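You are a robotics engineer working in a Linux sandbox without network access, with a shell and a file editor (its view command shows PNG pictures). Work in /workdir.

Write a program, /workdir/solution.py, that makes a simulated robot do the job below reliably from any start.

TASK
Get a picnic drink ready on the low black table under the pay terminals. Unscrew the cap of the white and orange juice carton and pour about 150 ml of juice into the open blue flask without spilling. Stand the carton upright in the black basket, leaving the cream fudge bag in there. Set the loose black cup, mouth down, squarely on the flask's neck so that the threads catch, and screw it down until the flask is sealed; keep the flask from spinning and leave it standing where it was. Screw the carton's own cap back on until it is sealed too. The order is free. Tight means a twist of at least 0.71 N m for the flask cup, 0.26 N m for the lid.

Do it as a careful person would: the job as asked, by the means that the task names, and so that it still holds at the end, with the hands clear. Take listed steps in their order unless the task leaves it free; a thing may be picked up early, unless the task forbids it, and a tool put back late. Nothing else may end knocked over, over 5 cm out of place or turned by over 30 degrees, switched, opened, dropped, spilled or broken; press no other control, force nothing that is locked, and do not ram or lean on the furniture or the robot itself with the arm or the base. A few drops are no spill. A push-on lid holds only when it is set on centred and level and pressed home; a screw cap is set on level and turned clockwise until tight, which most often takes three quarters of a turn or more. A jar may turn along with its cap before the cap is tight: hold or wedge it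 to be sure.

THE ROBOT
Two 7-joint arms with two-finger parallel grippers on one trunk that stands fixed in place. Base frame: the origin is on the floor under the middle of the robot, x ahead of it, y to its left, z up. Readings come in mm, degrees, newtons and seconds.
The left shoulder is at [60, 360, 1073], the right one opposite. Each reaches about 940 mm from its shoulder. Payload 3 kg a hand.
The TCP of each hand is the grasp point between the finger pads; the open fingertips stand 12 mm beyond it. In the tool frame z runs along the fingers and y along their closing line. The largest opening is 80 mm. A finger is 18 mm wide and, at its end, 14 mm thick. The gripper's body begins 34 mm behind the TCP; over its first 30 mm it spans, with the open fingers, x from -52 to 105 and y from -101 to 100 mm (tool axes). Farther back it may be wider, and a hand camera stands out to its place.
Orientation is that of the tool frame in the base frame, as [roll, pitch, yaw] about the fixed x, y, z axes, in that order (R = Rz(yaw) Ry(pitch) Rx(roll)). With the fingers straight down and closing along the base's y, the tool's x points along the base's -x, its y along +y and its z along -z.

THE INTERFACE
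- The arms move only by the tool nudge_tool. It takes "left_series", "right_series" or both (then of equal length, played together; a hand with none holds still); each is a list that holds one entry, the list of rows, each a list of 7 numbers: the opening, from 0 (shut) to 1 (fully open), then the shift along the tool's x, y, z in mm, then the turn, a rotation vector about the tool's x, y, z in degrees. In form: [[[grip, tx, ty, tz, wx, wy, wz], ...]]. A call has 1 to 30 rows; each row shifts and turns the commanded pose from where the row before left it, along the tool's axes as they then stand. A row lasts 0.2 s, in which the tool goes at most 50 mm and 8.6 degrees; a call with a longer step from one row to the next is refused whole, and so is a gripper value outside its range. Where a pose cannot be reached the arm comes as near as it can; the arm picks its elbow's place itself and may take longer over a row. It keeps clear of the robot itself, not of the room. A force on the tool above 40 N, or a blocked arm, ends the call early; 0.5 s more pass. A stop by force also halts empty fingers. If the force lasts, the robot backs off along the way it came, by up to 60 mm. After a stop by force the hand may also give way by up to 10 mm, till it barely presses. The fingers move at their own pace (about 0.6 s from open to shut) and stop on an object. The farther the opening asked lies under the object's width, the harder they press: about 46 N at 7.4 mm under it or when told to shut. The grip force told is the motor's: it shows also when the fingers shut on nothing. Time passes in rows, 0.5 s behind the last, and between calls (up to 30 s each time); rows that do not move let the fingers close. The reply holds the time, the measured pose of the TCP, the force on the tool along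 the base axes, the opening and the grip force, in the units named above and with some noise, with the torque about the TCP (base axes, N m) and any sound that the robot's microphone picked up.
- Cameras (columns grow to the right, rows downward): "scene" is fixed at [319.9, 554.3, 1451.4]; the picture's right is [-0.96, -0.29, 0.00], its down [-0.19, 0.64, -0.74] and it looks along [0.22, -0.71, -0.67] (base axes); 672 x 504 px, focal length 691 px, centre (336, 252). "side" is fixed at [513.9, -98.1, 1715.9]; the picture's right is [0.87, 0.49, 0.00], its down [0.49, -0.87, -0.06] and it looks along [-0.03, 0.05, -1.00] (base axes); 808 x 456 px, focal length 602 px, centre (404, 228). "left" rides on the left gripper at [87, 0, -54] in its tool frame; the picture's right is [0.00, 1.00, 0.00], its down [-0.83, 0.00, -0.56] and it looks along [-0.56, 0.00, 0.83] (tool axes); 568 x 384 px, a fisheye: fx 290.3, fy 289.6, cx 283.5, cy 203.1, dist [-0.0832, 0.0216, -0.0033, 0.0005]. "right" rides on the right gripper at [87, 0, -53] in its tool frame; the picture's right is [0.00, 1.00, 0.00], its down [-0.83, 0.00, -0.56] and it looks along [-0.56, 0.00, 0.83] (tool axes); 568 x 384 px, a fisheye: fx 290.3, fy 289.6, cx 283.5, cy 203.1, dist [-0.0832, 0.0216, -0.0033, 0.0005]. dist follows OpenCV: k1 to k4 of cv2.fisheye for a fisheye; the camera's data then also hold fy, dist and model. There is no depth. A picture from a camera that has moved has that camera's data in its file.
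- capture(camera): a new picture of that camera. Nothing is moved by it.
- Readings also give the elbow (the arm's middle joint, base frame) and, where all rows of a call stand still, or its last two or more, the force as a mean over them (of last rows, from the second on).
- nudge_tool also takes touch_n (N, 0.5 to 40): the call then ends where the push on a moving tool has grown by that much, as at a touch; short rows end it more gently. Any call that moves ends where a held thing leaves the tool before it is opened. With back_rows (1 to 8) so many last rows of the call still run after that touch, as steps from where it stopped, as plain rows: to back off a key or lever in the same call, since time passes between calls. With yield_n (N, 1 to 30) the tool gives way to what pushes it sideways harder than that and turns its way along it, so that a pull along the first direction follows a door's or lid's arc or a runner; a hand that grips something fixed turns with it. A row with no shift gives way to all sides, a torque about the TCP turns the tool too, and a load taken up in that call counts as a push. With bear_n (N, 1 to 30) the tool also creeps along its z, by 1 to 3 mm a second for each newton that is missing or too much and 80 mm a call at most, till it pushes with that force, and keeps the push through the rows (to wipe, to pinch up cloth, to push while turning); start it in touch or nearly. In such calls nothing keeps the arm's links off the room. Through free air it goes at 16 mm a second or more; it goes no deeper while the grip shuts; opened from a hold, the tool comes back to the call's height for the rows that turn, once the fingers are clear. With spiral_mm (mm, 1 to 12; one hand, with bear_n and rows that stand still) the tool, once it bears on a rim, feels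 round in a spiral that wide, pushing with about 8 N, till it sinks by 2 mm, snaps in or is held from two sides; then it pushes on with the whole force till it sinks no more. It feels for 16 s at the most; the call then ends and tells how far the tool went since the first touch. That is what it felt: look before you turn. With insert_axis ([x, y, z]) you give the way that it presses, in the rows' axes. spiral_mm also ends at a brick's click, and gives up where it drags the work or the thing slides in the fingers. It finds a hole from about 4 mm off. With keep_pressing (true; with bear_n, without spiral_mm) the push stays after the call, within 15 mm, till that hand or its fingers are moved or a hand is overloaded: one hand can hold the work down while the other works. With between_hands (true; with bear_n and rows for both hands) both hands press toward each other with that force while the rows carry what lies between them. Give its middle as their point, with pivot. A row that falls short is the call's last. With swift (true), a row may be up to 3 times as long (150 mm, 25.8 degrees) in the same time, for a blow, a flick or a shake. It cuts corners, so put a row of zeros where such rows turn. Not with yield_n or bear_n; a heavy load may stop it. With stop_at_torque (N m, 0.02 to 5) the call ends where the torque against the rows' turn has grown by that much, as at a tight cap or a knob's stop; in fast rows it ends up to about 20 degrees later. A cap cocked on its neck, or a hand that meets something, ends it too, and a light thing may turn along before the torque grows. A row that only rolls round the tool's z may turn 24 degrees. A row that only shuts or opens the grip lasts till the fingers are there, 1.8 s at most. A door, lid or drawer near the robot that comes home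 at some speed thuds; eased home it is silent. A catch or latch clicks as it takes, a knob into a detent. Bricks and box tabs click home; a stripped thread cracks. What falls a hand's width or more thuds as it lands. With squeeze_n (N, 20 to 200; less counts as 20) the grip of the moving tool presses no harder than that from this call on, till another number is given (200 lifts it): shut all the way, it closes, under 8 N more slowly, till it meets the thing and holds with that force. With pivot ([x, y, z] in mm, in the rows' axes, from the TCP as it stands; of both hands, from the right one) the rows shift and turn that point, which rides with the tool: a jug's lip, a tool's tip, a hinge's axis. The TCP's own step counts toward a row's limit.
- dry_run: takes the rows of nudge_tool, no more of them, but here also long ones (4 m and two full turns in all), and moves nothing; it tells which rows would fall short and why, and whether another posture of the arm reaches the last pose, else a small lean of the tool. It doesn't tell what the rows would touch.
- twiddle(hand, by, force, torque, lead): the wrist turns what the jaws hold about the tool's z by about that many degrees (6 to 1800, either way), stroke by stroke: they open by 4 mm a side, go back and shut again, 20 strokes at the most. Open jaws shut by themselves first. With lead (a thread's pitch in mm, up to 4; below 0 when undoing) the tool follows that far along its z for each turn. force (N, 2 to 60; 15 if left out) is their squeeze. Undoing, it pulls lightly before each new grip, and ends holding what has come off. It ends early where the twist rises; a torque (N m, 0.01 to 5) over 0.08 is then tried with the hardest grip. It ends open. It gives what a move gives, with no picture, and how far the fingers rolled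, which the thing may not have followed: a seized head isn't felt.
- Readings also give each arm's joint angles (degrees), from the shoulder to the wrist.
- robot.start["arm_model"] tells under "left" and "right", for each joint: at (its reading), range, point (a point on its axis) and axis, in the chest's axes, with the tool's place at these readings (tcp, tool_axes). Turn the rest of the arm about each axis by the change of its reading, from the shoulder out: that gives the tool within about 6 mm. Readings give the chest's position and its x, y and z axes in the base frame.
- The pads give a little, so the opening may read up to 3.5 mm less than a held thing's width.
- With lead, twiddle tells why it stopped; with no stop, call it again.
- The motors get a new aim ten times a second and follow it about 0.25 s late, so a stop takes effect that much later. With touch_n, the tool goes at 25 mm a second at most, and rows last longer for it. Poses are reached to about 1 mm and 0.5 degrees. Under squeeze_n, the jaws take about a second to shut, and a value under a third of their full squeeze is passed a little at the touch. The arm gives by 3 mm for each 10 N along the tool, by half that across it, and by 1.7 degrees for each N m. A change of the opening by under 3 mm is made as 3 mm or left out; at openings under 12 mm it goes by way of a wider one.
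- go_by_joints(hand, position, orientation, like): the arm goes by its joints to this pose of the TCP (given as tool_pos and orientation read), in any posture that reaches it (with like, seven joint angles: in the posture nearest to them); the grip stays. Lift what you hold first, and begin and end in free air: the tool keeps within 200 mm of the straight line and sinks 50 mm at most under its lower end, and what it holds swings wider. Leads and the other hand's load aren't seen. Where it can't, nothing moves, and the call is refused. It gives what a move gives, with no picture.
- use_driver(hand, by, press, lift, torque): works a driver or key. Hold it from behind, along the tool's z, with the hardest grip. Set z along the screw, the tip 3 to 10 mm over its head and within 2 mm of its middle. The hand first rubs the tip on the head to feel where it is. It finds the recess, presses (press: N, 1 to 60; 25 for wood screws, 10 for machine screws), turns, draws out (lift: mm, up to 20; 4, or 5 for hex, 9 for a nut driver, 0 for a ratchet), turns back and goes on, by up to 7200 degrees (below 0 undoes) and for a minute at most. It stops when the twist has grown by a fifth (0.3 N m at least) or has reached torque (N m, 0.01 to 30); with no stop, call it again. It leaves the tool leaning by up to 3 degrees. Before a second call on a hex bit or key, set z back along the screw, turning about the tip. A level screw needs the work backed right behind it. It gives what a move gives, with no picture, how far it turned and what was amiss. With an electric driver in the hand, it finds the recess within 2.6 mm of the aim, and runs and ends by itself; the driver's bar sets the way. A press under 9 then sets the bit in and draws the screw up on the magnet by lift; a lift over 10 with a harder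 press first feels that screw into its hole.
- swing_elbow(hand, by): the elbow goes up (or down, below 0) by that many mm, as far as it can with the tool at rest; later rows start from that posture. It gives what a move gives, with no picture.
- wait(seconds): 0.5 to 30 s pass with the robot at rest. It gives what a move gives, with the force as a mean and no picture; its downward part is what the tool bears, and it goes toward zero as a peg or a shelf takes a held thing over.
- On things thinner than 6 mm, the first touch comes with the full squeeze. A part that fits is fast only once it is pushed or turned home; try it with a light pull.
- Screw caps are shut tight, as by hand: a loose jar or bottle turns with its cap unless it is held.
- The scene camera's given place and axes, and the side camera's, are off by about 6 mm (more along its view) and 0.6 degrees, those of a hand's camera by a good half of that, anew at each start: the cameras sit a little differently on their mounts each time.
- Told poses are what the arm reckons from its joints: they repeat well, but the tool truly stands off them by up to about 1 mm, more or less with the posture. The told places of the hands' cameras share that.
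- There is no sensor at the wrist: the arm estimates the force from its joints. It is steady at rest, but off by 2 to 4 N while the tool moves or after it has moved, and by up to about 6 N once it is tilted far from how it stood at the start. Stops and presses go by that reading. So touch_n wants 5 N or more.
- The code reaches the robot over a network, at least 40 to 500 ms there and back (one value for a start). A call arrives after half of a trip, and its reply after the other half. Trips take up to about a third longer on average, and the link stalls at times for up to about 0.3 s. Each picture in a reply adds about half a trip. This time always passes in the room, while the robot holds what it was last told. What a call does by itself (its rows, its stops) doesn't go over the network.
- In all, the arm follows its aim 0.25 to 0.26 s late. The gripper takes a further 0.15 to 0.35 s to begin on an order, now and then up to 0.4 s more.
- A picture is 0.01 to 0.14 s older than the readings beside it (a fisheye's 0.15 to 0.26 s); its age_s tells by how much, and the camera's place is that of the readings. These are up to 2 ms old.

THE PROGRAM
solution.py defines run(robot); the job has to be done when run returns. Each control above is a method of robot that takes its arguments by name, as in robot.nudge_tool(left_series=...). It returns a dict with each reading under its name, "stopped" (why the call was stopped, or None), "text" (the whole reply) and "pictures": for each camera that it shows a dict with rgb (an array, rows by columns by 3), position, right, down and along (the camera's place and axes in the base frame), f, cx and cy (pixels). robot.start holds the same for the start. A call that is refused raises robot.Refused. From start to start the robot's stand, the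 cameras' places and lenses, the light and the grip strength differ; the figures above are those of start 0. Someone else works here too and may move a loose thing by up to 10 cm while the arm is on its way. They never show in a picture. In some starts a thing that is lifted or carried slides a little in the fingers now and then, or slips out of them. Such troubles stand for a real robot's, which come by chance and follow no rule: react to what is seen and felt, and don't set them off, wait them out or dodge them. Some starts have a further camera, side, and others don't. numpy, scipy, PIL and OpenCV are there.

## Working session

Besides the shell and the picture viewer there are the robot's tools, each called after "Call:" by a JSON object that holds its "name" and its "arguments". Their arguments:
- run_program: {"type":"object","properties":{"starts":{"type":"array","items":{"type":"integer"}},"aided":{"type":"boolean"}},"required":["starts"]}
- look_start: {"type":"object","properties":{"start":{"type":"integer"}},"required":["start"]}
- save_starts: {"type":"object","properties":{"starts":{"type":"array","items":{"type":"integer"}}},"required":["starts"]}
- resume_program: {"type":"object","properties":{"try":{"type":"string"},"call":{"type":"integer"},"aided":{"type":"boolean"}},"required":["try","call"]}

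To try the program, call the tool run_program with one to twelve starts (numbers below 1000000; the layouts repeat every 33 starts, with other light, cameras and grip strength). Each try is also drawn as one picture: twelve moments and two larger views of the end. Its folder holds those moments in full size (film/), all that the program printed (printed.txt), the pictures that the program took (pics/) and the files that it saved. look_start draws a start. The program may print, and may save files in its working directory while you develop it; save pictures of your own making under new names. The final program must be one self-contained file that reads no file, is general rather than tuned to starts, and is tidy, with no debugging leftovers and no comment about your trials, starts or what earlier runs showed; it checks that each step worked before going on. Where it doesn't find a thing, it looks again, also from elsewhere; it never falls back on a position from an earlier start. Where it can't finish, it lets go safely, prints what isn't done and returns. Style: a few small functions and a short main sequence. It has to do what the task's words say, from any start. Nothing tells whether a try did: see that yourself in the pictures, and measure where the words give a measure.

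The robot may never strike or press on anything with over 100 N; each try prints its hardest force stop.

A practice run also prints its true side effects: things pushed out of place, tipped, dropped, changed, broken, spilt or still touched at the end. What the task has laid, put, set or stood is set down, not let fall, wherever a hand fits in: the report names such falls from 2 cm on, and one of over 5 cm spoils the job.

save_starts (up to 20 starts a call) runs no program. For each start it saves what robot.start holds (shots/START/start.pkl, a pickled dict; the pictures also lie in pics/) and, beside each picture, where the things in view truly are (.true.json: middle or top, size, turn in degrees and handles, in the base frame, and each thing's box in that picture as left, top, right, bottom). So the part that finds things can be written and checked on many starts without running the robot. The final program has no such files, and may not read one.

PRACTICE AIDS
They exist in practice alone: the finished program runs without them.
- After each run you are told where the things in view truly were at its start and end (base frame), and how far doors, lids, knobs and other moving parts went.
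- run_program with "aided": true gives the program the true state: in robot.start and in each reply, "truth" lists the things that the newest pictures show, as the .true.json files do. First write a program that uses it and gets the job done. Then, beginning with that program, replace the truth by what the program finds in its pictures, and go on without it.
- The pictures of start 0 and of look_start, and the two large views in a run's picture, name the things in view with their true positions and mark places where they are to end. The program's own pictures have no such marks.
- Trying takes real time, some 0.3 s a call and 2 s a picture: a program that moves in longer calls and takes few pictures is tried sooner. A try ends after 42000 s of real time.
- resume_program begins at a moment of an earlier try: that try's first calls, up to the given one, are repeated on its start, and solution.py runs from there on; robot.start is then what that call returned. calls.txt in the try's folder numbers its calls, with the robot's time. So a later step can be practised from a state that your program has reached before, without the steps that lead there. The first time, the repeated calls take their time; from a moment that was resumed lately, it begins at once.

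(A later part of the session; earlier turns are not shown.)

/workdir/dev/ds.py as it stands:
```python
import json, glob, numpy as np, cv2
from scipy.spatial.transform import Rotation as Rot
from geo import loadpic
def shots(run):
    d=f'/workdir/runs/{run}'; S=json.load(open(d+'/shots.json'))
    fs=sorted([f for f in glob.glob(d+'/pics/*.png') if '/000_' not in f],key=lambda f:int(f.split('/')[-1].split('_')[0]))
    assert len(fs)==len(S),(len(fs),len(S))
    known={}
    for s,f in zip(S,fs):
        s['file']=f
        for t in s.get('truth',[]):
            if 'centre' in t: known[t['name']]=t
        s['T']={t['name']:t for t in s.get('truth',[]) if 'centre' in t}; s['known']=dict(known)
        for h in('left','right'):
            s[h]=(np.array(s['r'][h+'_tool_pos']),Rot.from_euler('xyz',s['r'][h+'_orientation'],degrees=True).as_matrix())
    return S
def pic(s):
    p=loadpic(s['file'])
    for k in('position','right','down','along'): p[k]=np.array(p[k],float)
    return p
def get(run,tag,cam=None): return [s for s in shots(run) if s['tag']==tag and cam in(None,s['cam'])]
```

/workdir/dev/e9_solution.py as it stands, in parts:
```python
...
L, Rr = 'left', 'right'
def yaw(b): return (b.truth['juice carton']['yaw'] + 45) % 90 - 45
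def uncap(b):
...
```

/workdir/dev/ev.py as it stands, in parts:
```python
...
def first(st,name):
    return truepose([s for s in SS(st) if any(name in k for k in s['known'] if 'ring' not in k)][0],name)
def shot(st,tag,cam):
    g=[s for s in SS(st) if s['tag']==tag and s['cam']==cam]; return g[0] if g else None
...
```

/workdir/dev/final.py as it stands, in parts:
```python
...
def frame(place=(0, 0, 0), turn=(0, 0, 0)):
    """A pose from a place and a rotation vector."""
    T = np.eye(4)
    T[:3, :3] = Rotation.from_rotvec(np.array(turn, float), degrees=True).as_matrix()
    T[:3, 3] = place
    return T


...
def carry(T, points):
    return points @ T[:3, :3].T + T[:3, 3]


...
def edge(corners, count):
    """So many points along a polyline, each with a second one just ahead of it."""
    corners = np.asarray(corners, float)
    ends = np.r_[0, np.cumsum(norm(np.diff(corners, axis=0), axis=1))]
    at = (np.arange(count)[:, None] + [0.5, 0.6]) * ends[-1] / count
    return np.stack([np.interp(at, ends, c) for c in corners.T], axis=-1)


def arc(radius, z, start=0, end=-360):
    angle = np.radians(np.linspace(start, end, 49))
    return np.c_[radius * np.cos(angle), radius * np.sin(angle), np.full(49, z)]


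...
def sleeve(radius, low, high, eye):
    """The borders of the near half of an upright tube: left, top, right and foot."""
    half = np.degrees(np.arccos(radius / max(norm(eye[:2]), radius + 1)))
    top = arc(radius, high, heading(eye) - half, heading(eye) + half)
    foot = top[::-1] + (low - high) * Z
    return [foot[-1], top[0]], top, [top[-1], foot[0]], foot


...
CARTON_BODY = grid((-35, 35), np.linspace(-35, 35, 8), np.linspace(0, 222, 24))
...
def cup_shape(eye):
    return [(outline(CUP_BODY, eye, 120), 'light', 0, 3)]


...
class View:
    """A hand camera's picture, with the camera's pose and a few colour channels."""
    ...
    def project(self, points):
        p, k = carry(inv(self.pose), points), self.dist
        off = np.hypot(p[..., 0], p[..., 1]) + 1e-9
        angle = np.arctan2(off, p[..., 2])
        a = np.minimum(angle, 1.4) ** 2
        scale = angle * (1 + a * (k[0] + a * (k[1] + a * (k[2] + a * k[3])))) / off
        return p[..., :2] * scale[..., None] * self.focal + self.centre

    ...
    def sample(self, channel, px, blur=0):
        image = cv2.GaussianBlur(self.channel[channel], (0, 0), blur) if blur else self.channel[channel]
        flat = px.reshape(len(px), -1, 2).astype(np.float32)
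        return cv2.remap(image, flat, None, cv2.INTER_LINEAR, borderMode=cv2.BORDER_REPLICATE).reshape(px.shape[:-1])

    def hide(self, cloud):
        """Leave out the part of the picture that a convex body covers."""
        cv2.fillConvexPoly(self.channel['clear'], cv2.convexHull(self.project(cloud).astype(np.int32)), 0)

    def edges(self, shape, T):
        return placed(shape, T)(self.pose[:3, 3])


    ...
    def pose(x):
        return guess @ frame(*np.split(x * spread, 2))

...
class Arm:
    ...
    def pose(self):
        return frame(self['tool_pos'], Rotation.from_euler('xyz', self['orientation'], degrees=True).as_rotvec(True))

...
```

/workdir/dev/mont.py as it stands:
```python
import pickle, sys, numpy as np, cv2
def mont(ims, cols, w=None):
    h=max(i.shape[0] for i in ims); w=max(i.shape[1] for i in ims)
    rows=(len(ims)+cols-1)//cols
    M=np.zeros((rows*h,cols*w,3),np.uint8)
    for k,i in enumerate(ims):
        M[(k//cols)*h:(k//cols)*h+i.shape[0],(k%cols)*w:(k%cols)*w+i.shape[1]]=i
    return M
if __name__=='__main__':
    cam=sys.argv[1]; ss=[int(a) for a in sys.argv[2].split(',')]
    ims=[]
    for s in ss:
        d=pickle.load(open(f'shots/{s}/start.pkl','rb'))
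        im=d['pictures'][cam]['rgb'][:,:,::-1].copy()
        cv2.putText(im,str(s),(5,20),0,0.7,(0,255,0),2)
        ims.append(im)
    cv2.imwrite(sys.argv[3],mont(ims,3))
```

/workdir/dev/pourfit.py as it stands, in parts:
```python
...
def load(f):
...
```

View /workdir/dev/m1.png

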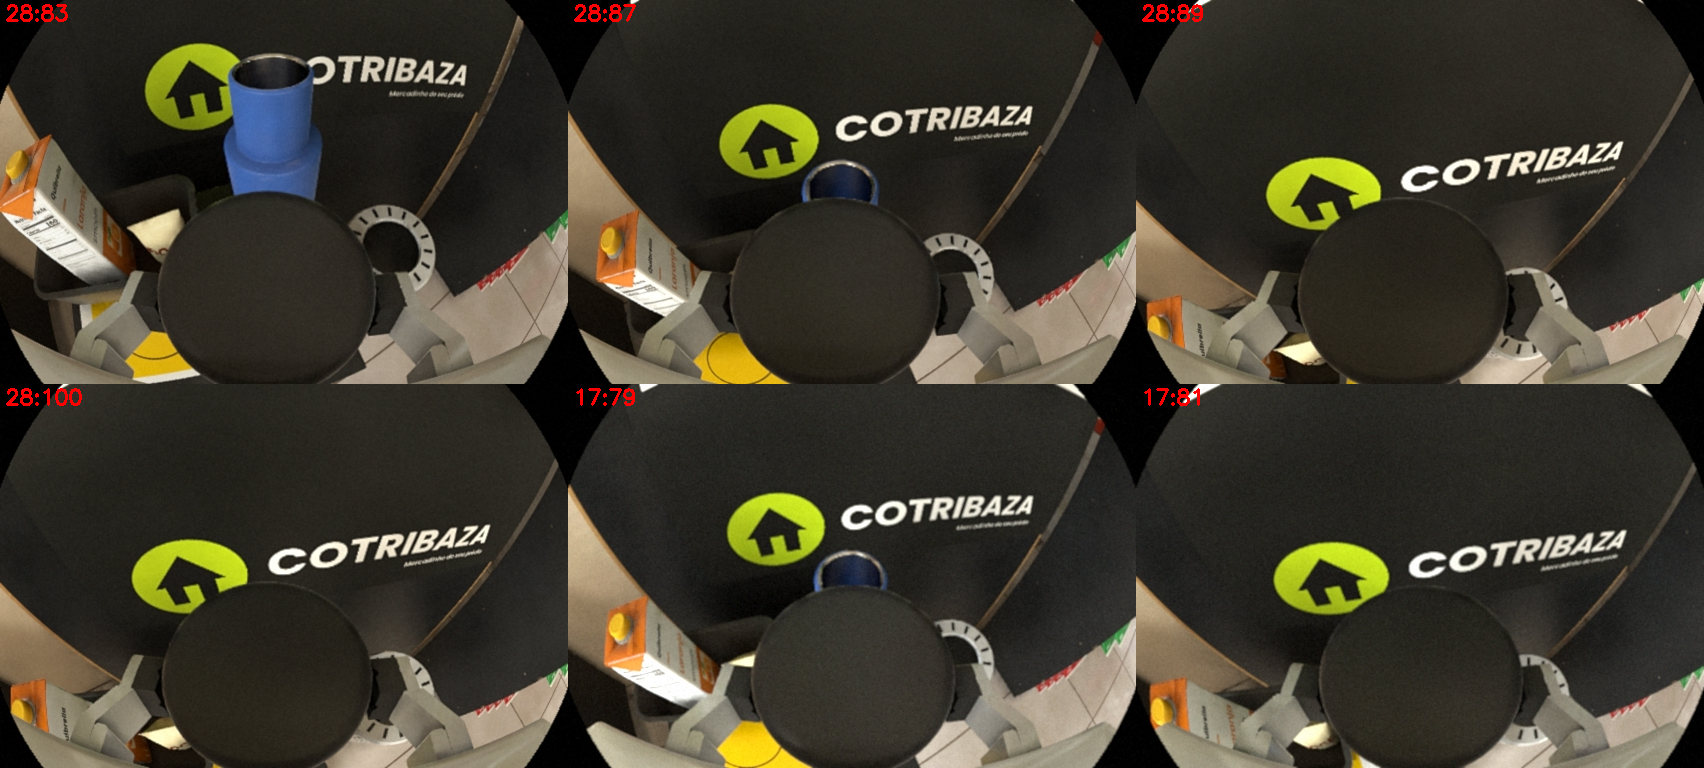

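```bash
cd /workdir/dev && cat > r12.py <<'E'
import pickle, glob, cv2, numpy as np, importlib
import final as S
from final import *
def shots(run,s):
    out={}
    for x in pickle.load(open(f'/workdir/runs/{run}_start{s}/shots.pkl','rb')):
        x['pic']['rgb']=cv2.imread(f"/workdir/runs/{run}_start{s}/c{x['n']:03d}_{x['side']}.png")[...,::-1]
        x['T']={}
        for t in x['truth'] or []:
            if 'centre' in t: x['T'][t['name']]=t
        out[x['n']]=x
    return out
def view(x): return View(x['pic'],x['mend'])
def draw(im,v,shape,T,col,k=1):
    for pts,*_ in v.edges(shape,T):
        for p in v.project(pts[:,0]): cv2.circle(im,tuple(np.round((p+.5)*k-.5).astype(int)),1,col,-1)
E
cat > w1.py <<'E'
from r12 import *
ims=[]
for s,n in((17,75),(17,77),(17,81),(28,87),(28,100),(22,79)):
    x=shots('012',s)[n]; v=view(x); im=np.clip(x['pic']['rgb'][...,::-1]*3.,0,255).astype(np.uint8); im=cv2.resize(im,None,fx=2.2,fy=2.2,interpolation=cv2.INTER_CUBIC)
    c=np.array(x['T']['flask cup']['centre'])-33.2*Z
    draw(im,v,lambda e:[(cup_shape(e)[0][0][::4],)],frame(c),(0,0,255),2.2); ims.append(im[380:,300:900])
cv2.imwrite('m1.png',np.vstack([np.hstack(ims[:3]),np.hstack(ims[3:])]))
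E
python3 w1.py
```

```text
(no output)
```

View /workdir/dev/m1.png

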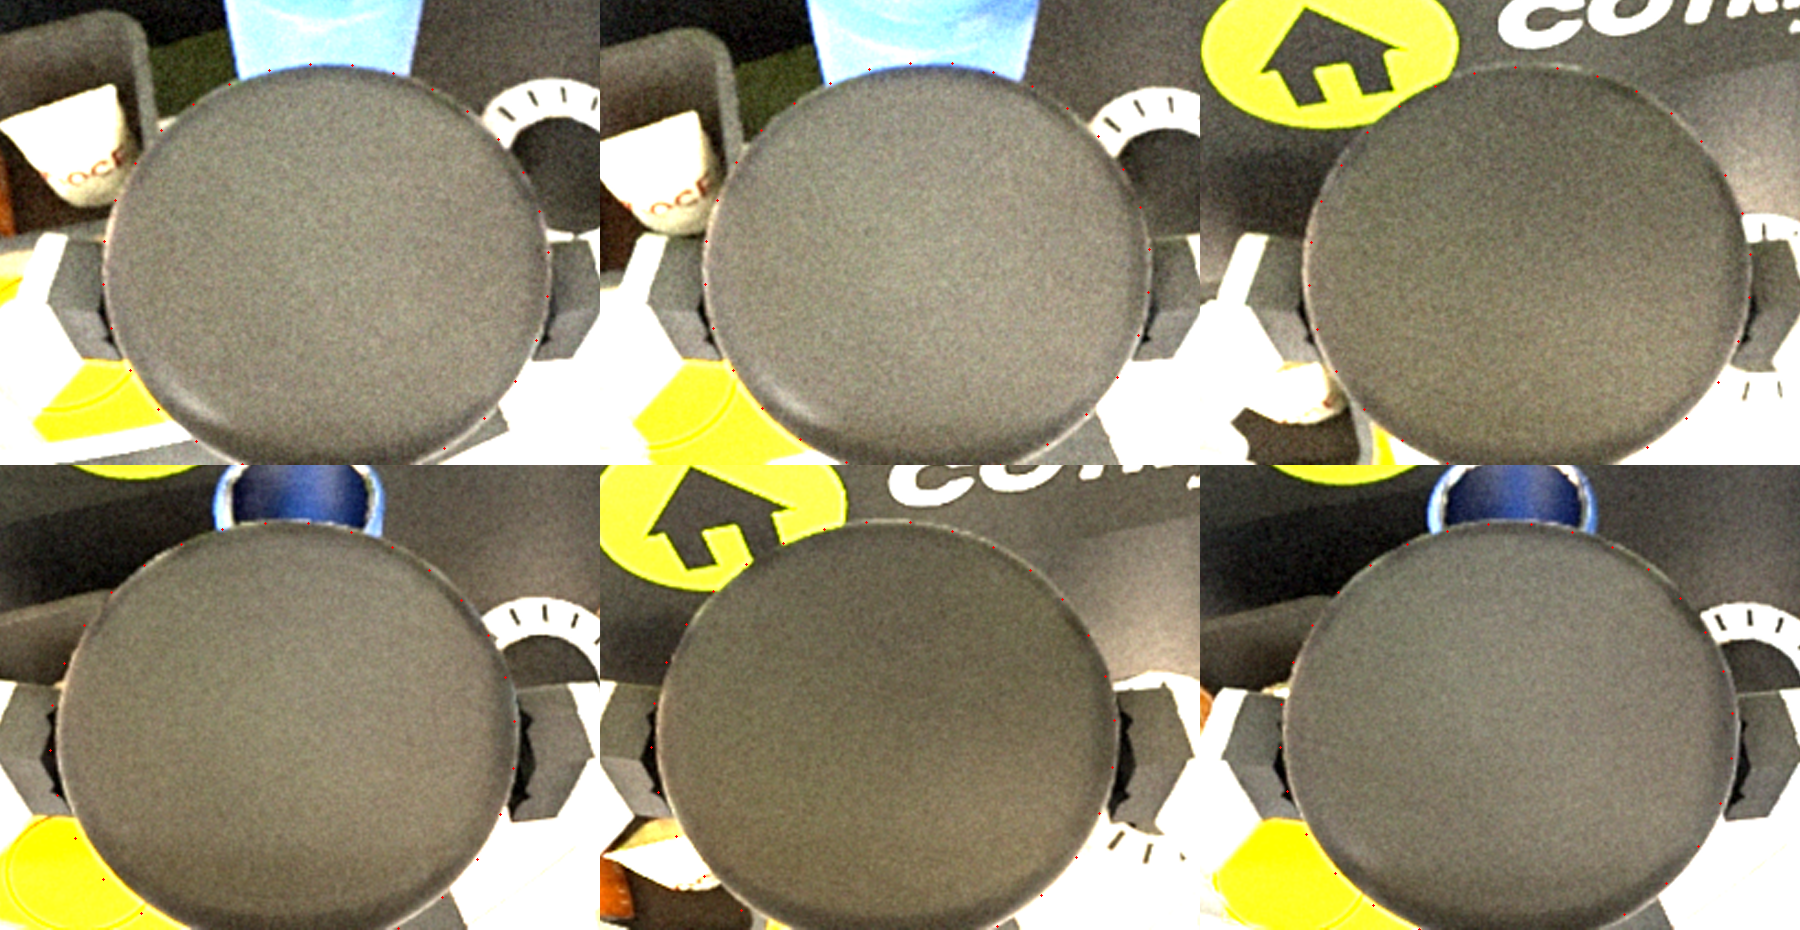

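```bash
cd /workdir/dev && cat > w2.py <<'E'
from r12 import *
D=[]
for s in (17,18,19,21,22,23,27,28):
    x=shots('012',s)[27]; v=view(x); t=x['T']['juice carton']; C=frame(np.array(t['centre'])-116.5*Z,(t['yaw']+180)*Z)
    v.hide(carry(C,CARTON_BODY)); v.channel['clear'][320:]=0
    top=carry(C,233*Z); D.append((v,top)); print(s,(top-v.pose[:3,3]).round(1),x['pic']['f'],x['pic']['cx'],x['pic']['cy'])
res=[]
for back in range(0,260,15):
  for aside in range(120,400,20):
    for up in (90,109,130,160,200):
        fr=[]
        for v,top in D:
            T=frame(top+[back,-aside,-up-253]); e=v.edges(flask_shape,T)
            c=[v.sample('clear',v.project(p[:,0])[None])[0].mean() for p,*_ in e]; fr.append(c)
        fr=np.array(fr); w=np.array([36,36,24,24,24,24]); res.append(((fr@w/w.sum()).min(),back,aside,up,fr.min(0).round(1)))
res.sort(key=lambda r:-r[0])
for r in res[:12]: print(r)
print()
for r in [r for r in res if r[2]<=200][:12]: print(r)
print([r for r in res if r[1]==45 and r[2] in(140,160) and r[3]==109])
E
python3 w2.py; for s in 17 18 19 21 22 23 26 27 28; do grep "locate flask_shape 45" ../runs/012_start$s/log.txt | cut -c1-90; done
```

```text
17 [64.2 -0.2 -0.7] 290.3 283.5 203.1
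18 [57.6 -3.5  1.9] 290.3 283.5 203.1
19 [66.9  1.2 -1.8] 290.3 283.5 203.1
21 [61.2  1.2  0.4] 290.3 283.5 203.1
22 [63.4  3.   1.4] 290.3 283.5 203.1
23 [59.6 -0.5  0.3] 290.3 283.5 203.1
27 [55.3 -0.4  1.6] 290.3 283.5 203.1
28 [60.6  6.5  6.7] 290.3 283.5 203.1
(np.float64(0.5709054044314793), 120, 380, 200, array([0.6, 0.4, 0. , 1. , 0.8, 0.7], dtype=float32))
(np.float64(0.5294538299952235), 105, 360, 200, array([0.7, 0.2, 0. , 1. , 0.8, 0.6], dtype=float32))
(np.float64(0.5182466070566859), 120, 380, 160, array([0.8, 0.6, 0.1, 1. , 0.6, 0. ], dtype=float32))
(np.float64(0.5111083899225507), 120, 380, 130, array([0.7, 0.6, 0.3, 1. , 0.4, 0. ], dtype=float32))
(np.float64(0.5088820734194347), 195, 380, 90, array([0. , 1. , 0.3, 0.2, 0.8, 0.7], dtype=float32))
(np.float64(0.5018136171357972), 105, 360, 130, array([1. , 0.3, 0.1, 1. , 0.4, 0. ], dtype=float32))
(np.float64(0.49539620322840555), 105, 360, 160, array([0.9, 0.4, 0. , 1. , 0.6, 0. ], dtype=float32))
(np.float64(0.48828125106436865), 105, 360, 109, array([1. , 0.4, 0.2, 1. , 0. , 0. ], dtype=float32))
(np.float64(0.48464820214680265), 120, 360, 200, array([0. , 0.3, 0. , 0.9, 1. , 1. ], dtype=float32))
(np.float64(0.47023809381893705), 165, 360, 130, array([0. , 1. , 0.4, 0. , 0.4, 1. ], dtype=float32))
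(np.float64(0.46391368976661135), 105, 340, 200, array([0. , 0.2, 0. , 1. , 1. , 1. ], dtype=float32))
(np.float64(0.46329752462250845), 180, 380, 130, array([0. , 1. , 0.4, 0. , 0.3, 1. ], dtype=float32))

(np.float64(0.25186011833803995), 15, 200, 90, array([0.3, 0. , 0. , 1. , 0.4, 0. ], dtype=float32))
(np.float64(0.25167411140033175), 75, 200, 90, array([0. , 0.3, 0. , 0. , 0.3, 1. ], dtype=float32))
(np.float64(0.24832589392151153), 90, 200, 90, array([0. , 0.4, 0. , 0. , 0.1, 1. ], dtype=float32))
(np.float64(0.24516369083098002), 15, 200, 109, array([0.1, 0. , 0. , 1. , 0.5, 0. ], dtype=float32))
(np.float64(0.24330357142857142), 15, 180, 130, array([0. , 0. , 0. , 1. , 0.7, 0. ], dtype=float32))
(np.float64(0.2374267578125), 45, 200, 130, array([0. , 0. , 0. , 0. , 0.7, 1. ], dtype=float32))
(np.float64(0.23214285714285715), 15, 180, 109, array([0. , 0. , 0. , 1. , 0.6, 0. ], dtype=float32))
(np.float64(0.23214285434888943), 15, 200, 130, array([0. , 0. , 0. , 1. , 0.6, 0. ], dtype=float32))
(np.float64(0.22619047867400305), 75, 200, 109, array([0. , 0.2, 0. , 0. , 0.3, 1. ], dtype=float32))
(np.float64(0.22619047335215978), 0, 160, 109, array([0. , 0. , 0. , 1. , 0.6, 0. ], dtype=float32))
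(np.float64(0.22420828683035715), 75, 180, 90, array([0. , 0.2, 0. , 0. , 0.2, 1. ], dtype=float32))
(np.float64(0.22172619083098002), 60, 200, 109, array([0. , 0. , 0. , 0. , 0.5, 1. ], dtype=float32))
[(np.float64(0.20238095096179418), 45, 160, 109, array([0. , 0. , 0. , 0. , 0.4, 1. ], dtype=float32)), (np.float64(0.18452380810465133), 45, 140, 109, array([0. , 0. , 0. , 0. , 0.3, 1. ], dtype=float32))]
   locate flask_shape 45 support 0.9 foot [622.3, -146.2, 554.0] yaw -0.01 z [0.0, 0.1, 10
   locate flask_shape 45 support 0.93 foot [619.5, -195.4, 555.8] yaw 0.0 z [0.0, 0.1, 100
   locate flask_shape 45 support 0.91 foot [620.0, -96.4, 555.9] yaw -0.0 z [-0.1, 0.1, 10
   locate flask_shape 45 support 0.91 foot [614.5, -196.8, 560.9] yaw 0.01 z [-0.1, 0.5, 1
   locate flask_shape 45 support 0.93 foot [617.2, -96.7, 556.7] yaw 0.0 z [0.0, 0.2, 100.
   locate flask_shape 45 support 0.94 foot [617.7, -146.7, 556.7] yaw 0.0 z [0.0, 0.2, 100
   locate flask_shape 45 support 0.93 foot [618.1, -94.6, 555.9] yaw -0.0 z [-0.0, 0.1, 10
   locate flask_shape 45 support 0.93 foot [618.9, -145.5, 558.7] yaw 0.01 z [-0.1, 0.2, 1
   locate flask_shape 45 support 0.94 foot [617.4, -148.8, 555.3] yaw -0.01 z [0.1, 0.4, 1
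```

```bash
cd /workdir/dev && sed -n 35,66p e9.py; python3 - <<'E'
import json
S=json.load(open('../runs/011_start5/shots.json')); print([(x['tag'],x['cam']) for x in S])
E
cat m5.py; python3 m5.py 5 poured:right poured:left; cp m1.png m2.png;  python3 m5.py 6 poured:right poured:left; python3 -c "
import cv2,numpy as np
cv2.imwrite('m1.png',np.vstack([cv2.imread('m2.png'),cv2.imread('m1.png')]))"
```

```text
def pour(b):
    F = xy(b, 'vacuum flask'); Rl = pose(-10, 0); fw = Rl[:, 1]
    b.wait(.5); b.show(Rr, 'before lift'); p = b.p(Rr)
    b.move(Rr, p + [0, 0, 15], mm=5); b.show(Rr, 'lift'); see(b, Rr, 'lift')
    def at(t, a=13):
        Rt = Rl @ rot(UP, t); s, c = np.sin(np.radians(max(t, 60))), np.cos(np.radians(max(t, 60)))
        h = 6 + 14 * c + 34.5 * s + max(0, -a - 14 * s + 34.5 * c + 27.5) * c / s + max(0, 55 - t)
        return F + (809 + h) * UP - (a + max(0, 65 - t) * 2.1) * fw - 89 * Rt[:, 0] - 8 * Rt[:, 2], Rt
    b.move(Rr, p + [0, 0, 125]); see(b, Rr, 'up'); b.show(Rr, 'up')
    if b.w(Rr) < 50: raise RuntimeError('carton lost')
    b.move(Rr, at(0)[0] - 50 * Rl[:, 2], Rl); see(b, Rr, 'flask0'); see(b, L, 'flask0'); F = xy(b, 'vacuum flask'); weigh(b); see(b, Rr, 'flask0')
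    b.play(Rr, b.rows(Rr, b.line(Rr, *at(0)) + [at(t) for t in range(5, 56, 5)])); see(b, Rr, 'tilt55'); see(b, L, 'tilt55'); b.show(Rr); b.tr('juice carton')
    b.play(Rr, b.rows(Rr, [at(t) for t in (58, 61, 64, 67)]))
    def meter():
        b.wait(.5); print('M', round(tilt, 1), b.r['time_s'], *b.mf(Rr), *b.m(Rr)); return b.r['time_s'], b.mf(Rr)[2] / 0.0102
    tilt, poured, rate, since, done = 67, 0, 0, 0, False
    while tilt < 120 and not done:
        tilt += float(np.clip((150 - poured) / 40, 0.7, 3)); b.move(Rr, *at(tilt), deg=4); print('N', round(tilt, 1), b.r['time_s'], *b.f(Rr))
        t = b.r['time_s'] - 0.25; poured += rate * (t - since); log = [meter()]; base = None
        while True:
            log.append(meter()); t1, v1 = log[-1]; old = [e for e in log if e[0] < t1 - 0.9]
            if not old: continue
            t0, v0 = old[-1]; rate = max(0, (v1 - v0) / (t1 - t0)); since = t1 - 0.25; cycle = t1 - log[-2][0]
            if base is None:
                if rate < 1.5 and poured < 10: poured = rate = 0; break
                base = poured + 1.1 * rate * (log[0][0] - 0.25 - t) - log[0][1]
            poured = base + v1; left = 150 - poured; delay = left / max(rate, .1) - (cycle + 0.25); print('  poured', round(poured), 'rate', round(rate, 1))
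            if delay < cycle or left < 5: done = True; break
            if rate < 10 and left > rate * (3 * cycle + 1.5) * 1.2: break
    k = int(np.clip(round(delay / 0.2), 0, 8)); print('BACK', k, b.r['time_s'])
    b.play(Rr, b.rows(Rr, [at(tilt)] * k + [at(tilt - 4 * i) for i in range(1, 9)])); see(b, Rr, 'poured'); see(b, L, 'poured'); b.tr('juice carton')
    b.play(Rr, b.rows(Rr, [at(u) for u in np.linspace(tilt - 32, 0, 13)[1:]])); b.move(Rr, at(0)[0] - 50 * Rl[:, 2], Rl); b.show(Rr); weigh(b); see(b, Rr, 'flask1')
[('survey', 'left'), ('survey', 'right'), ('survey', 'scene'), ('level', 'right'), ('carton850', 'right'), ('carton765', 'right'), ('around', 'right'), ('held', 'right'), ('lid870', 'left'), ('lid830', 'left'), ('lid792', 'left'), ('off', 'left'), ('spout0', 'left'), ('park', 'left'), ('lift', 'right'), ('up', 'right'), ('flask0', 'right'), ('flask0', 'left'), ('flask0', 'right'), ('tilt55', 'right'), ('tilt55', 'left'), ('poured', 'right'), ('poured', 'left'), ('flask1', 'right'), ('basket', 'left'), ('hover', 'left'), ('hover', 'right'), ('down', 'right'), ('down', 'left'), ('spout880', 'left'), ('spout840', 'left'), ('spout805', 'left'), ('bear', 'right'), ('capped', 'right'), ('capped', 'left'), ('left carton', 'right'), ('cup700', 'right'), ('cup610', 'right'), ('cup held', 'right'), ('cup790', 'right'), ('cup875', 'right'), ('cup864', 'right'), ('cup on', 'right'), ('cup left', 'right'), ('body740', 'right'), ('body655', 'right'), ('body held', 'right'), ('far', 'left'), ('near', 'left'), ('stroke', 'left'), ('stroke', 'left'), ('done', 'left'), ('open', 'right'), ('end', 'right')]
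from ds import *
from mont import mont
import sys
st=int(sys.argv[1]); S=shots(f'011_start{st}'); ims=[]
for a in sys.argv[2:]:
    tag,cam=a.split(':'); s=[s for s in S if s['tag']==tag.replace('_',' ') and s['cam'][0]==cam][0]
    im=cv2.imread(s['file']); cv2.putText(im,a,(5,20),0,0.6,(0,255,0),2); ims.append(im)
cv2.imwrite('m1.png',mont(ims,3))Traceback (most recent call last):
  File "/workdir/dev/m5.py", line 6, in <module>
    tag,cam=a.split(':'); s=[s for s in S if s['tag']==tag.replace('_',' ') and s['cam'][0]==cam][0]
                            ~~~~~~~~~~~~~~~~~~~~~~~~~~~~~~~~~~~~~~~~~~~~~~~~~~~~~~~~~~~~~~~~~~~~~^^^
IndexError: list index out of range
Traceback (most recent call last):
  File "/workdir/dev/m5.py", line 6, in <module>
    tag,cam=a.split(':'); s=[s for s in S if s['tag']==tag.replace('_',' ') and s['cam'][0]==cam][0]
                            ~~~~~~~~~~~~~~~~~~~~~~~~~~~~~~~~~~~~~~~~~~~~~~~~~~~~~~~~~~~~~~~~~~~~~^^^
IndexError: list index out of range
```

View /workdir/dev/m1.png

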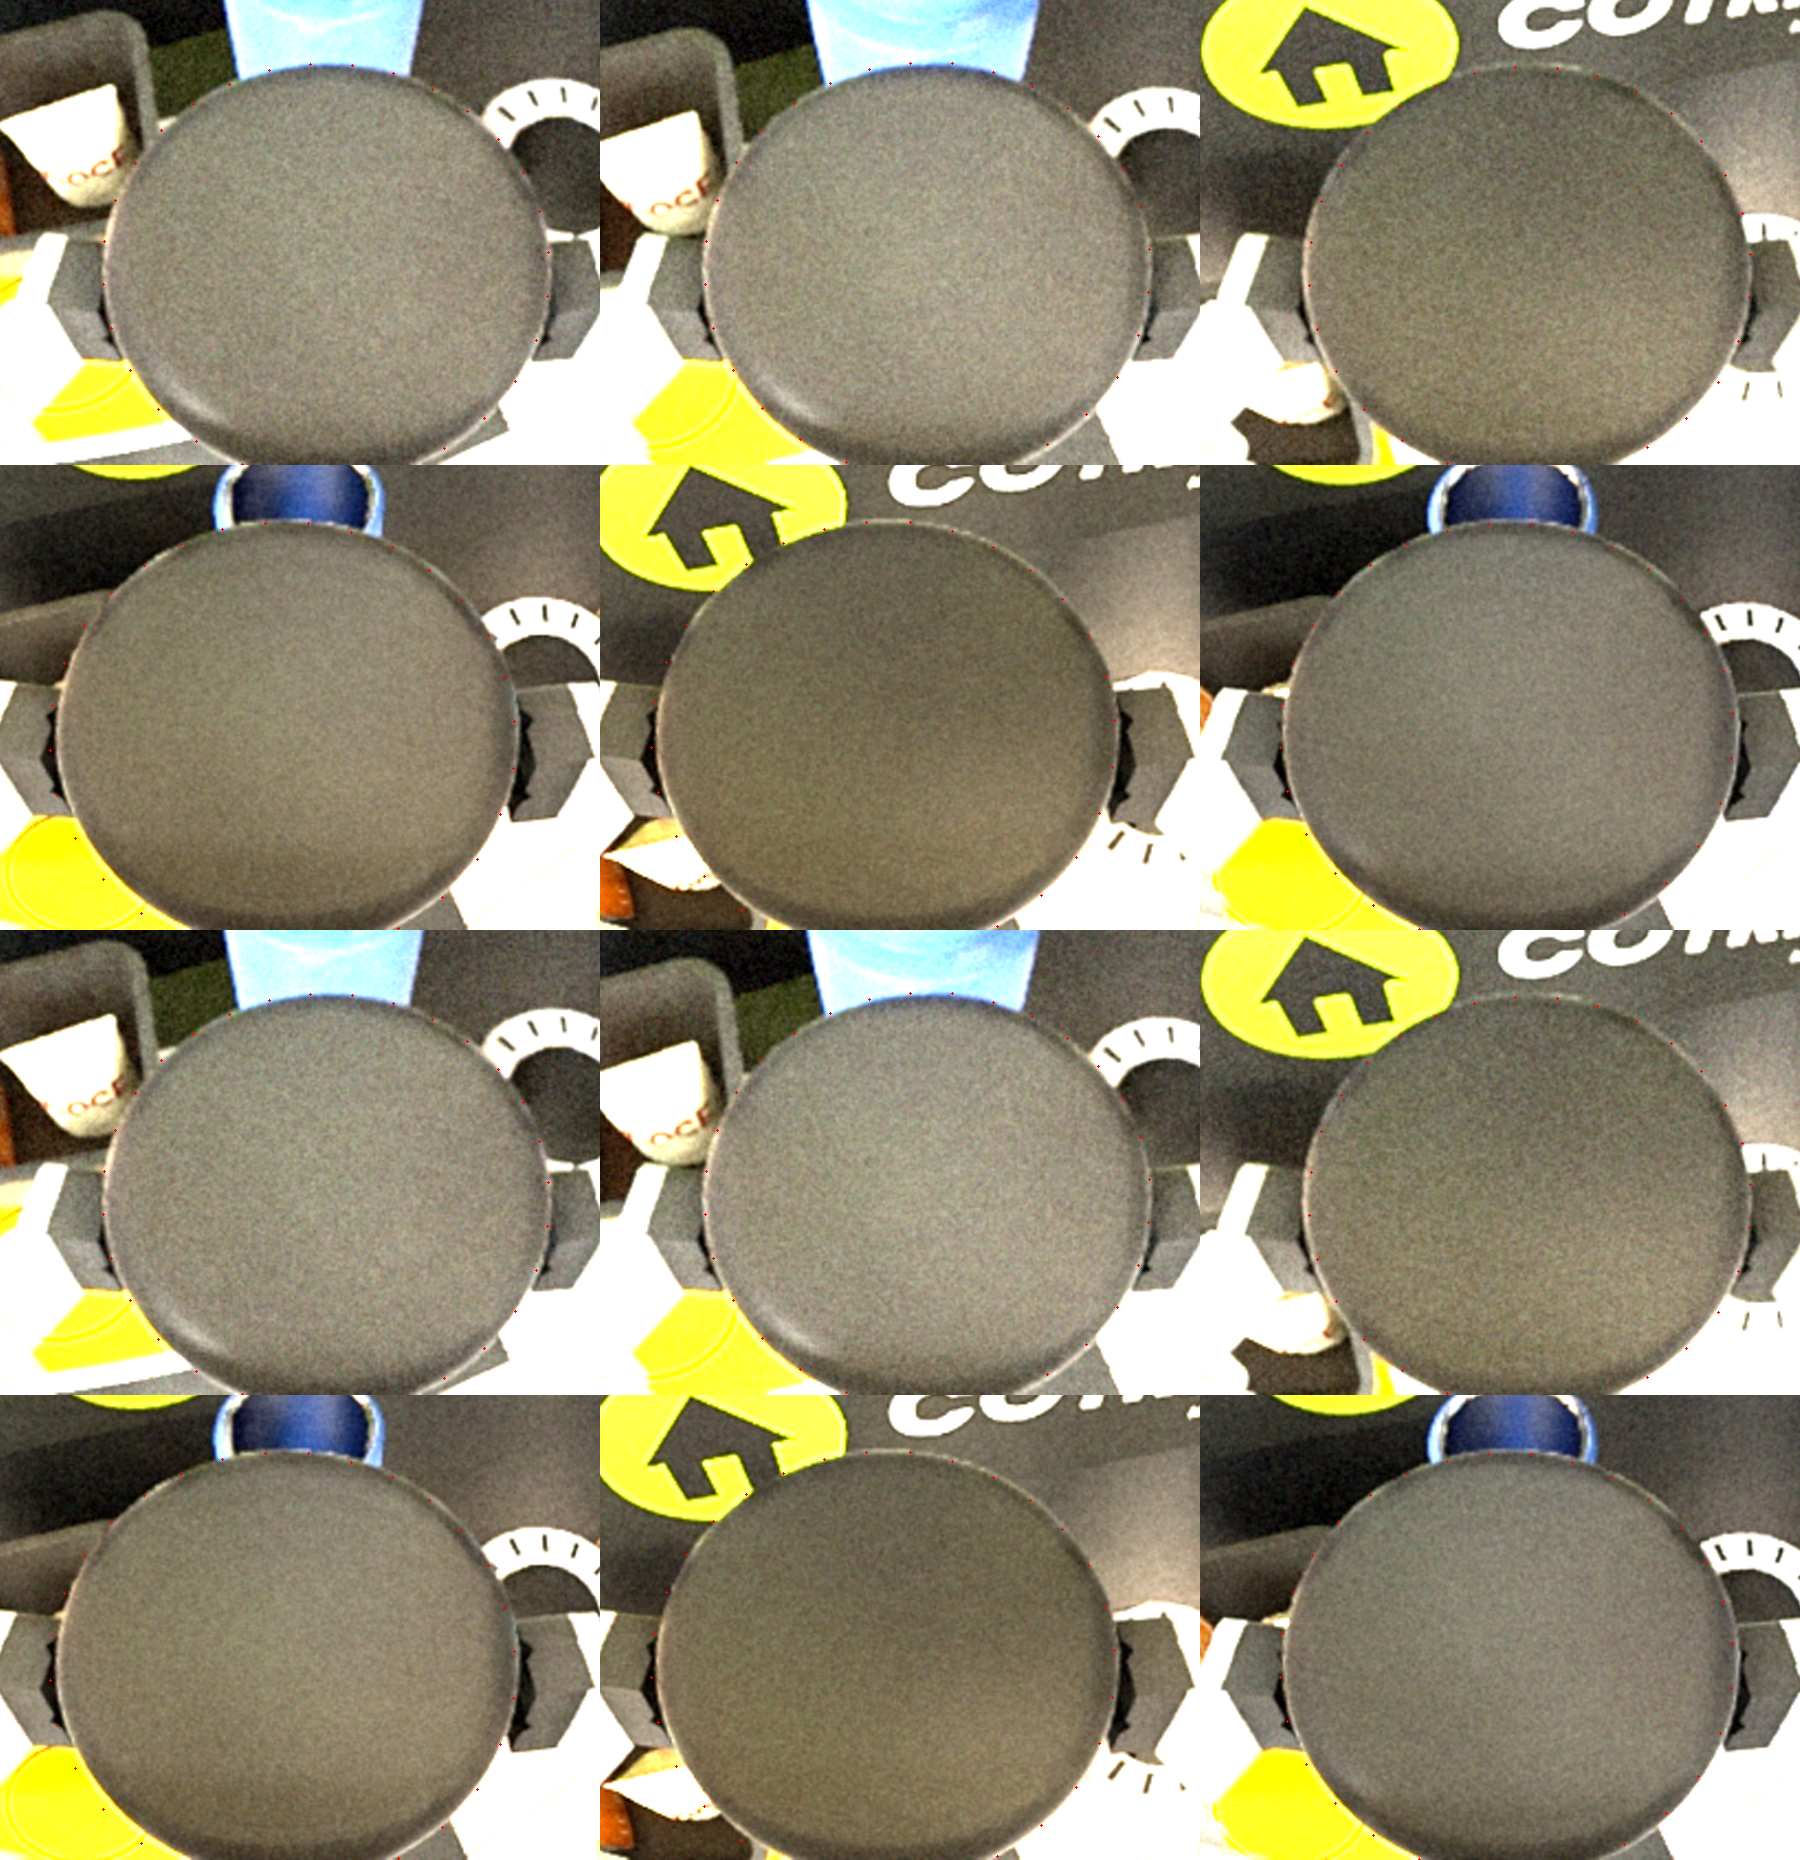

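```bash
cd /workdir/dev && python3 m5.py 5 tilt55:r tilt55:l flask0:l && cp m1.png m2.png && python3 m5.py 6 tilt55:r poured:r park:l && python3 -c "
import cv2,numpy as np
cv2.imwrite('m1.png',cv2.resize(np.vstack([cv2.imread('m2.png'),cv2.imread('m1.png')]),None,fx=.85,fy=.85,interpolation=cv2.INTER_AREA))"; cat ev.py | head -40
```

```text
from f_vis import *
from ds import *
import geo, pickle, time, functools
np.set_printoptions(precision=2,suppress=True,linewidth=200)
def tool(r,h):
    T=np.eye(4); T[:3,:3]=Rotation.from_euler('xyz',r[h+'_orientation'],degrees=True).as_matrix(); T[:3,3]=r[h+'_tool_pos']; return T
@functools.cache
def mends(st):
    d=geo.start(st); return {h:calibrate(d['pictures'][h],tool(d,h),d[h+'_grip_width'])[1] for h in('left','right')}
@functools.cache
def SS(st): return shots(f'011_start{st}')
def first(st,name):
    return truepose([s for s in SS(st) if any(name in k for k in s['known'] if 'ring' not in k)][0],name)
def shot(st,tag,cam):
    g=[s for s in SS(st) if s['tag']==tag and s['cam']==cam]; return g[0] if g else None
def view(st,tag,cam): return View(pic(shot(st,tag,cam)),mends(st)[cam])
def truepose(s,name):
    if name=='basket':
        t=[t for t in s['truth'] if 'basket' in t['name']][0]; return frame([*t.get('centre',t.get('top'))[:2],556],[0,0,-104.2])
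    t=s['known'][dict(carton='juice carton',lid='lid',flask='vacuum flask',cup='flask cup')[name]]
    h=dict(carton=233,lid=11,flask=253,cup=66.4)[name]; z=(t['centre'][2]*2+sum(t['foot_top_z']))/4-h/2
    return frame([*t['centre'][:2],556 if abs(z-556)<.8 else z],[0,0,t['yaw']])
def err(T,T0,sym=180): return np.r_[T[:3,3]-T0[:3,3],(heading(T[:3,0])-heading(T0[:3,0])+sym/2)%sym-sym/2 if sym else 0]
```

View /workdir/dev/m1.png

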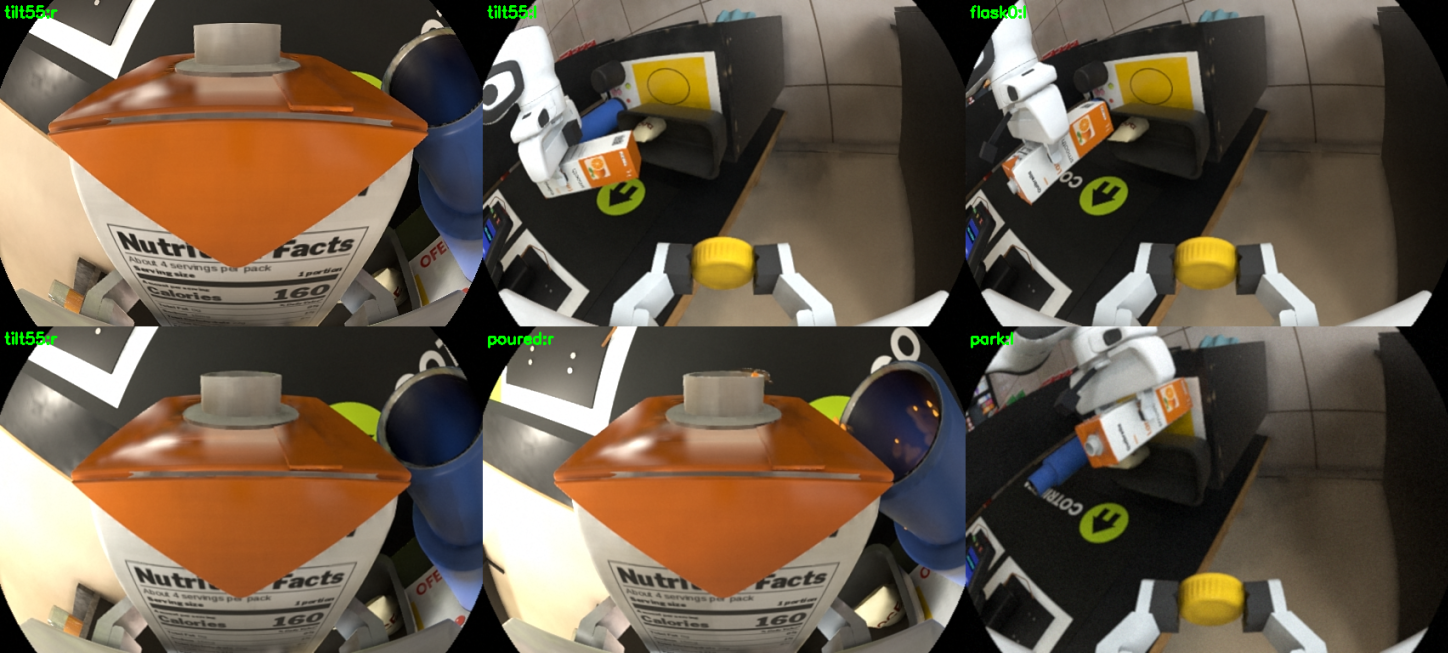

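```bash
cd /workdir/dev && cat > w3.py <<'E'
from ev import *
ims=[]
for st,tag in((5,'tilt55'),(6,'poured'),(9,'poured'),(12,'tilt55'),(13,'poured'),(15,'poured')):
    s=shot(st,tag,'right'); v=view(st,tag,'right'); im=cv2.imread(s['file']); k=2.4
    im=cv2.resize(np.clip(im*1.5,0,255).astype(np.uint8),None,fx=k,fy=k,interpolation=cv2.INTER_CUBIC); F=first(st,'flask')
    for r,z,c in((27.1,253,(0,0,255)),(24,253,(0,255,0))):
        for p in v.project(carry(F,arc(r,z))): cv2.circle(im,tuple(np.round((p+.5)*k-.5).astype(int)),1,c,-1)
    for b in sleeve(27.1,205,253,carry(inv(F),v.pose[:3,3]))[::2]:
        for p in v.project(carry(F,edge(b,10)[:,0])): cv2.circle(im,tuple(np.round((p+.5)*k-.5).astype(int)),1,(0,255,255),-1)
    ims.append(im[:560,-460:])
cv2.imwrite('m1.png',np.vstack([np.hstack(ims[:3]),np.hstack(ims[3:])]))
E
python3 w3.py
```

```text
(no output)
```

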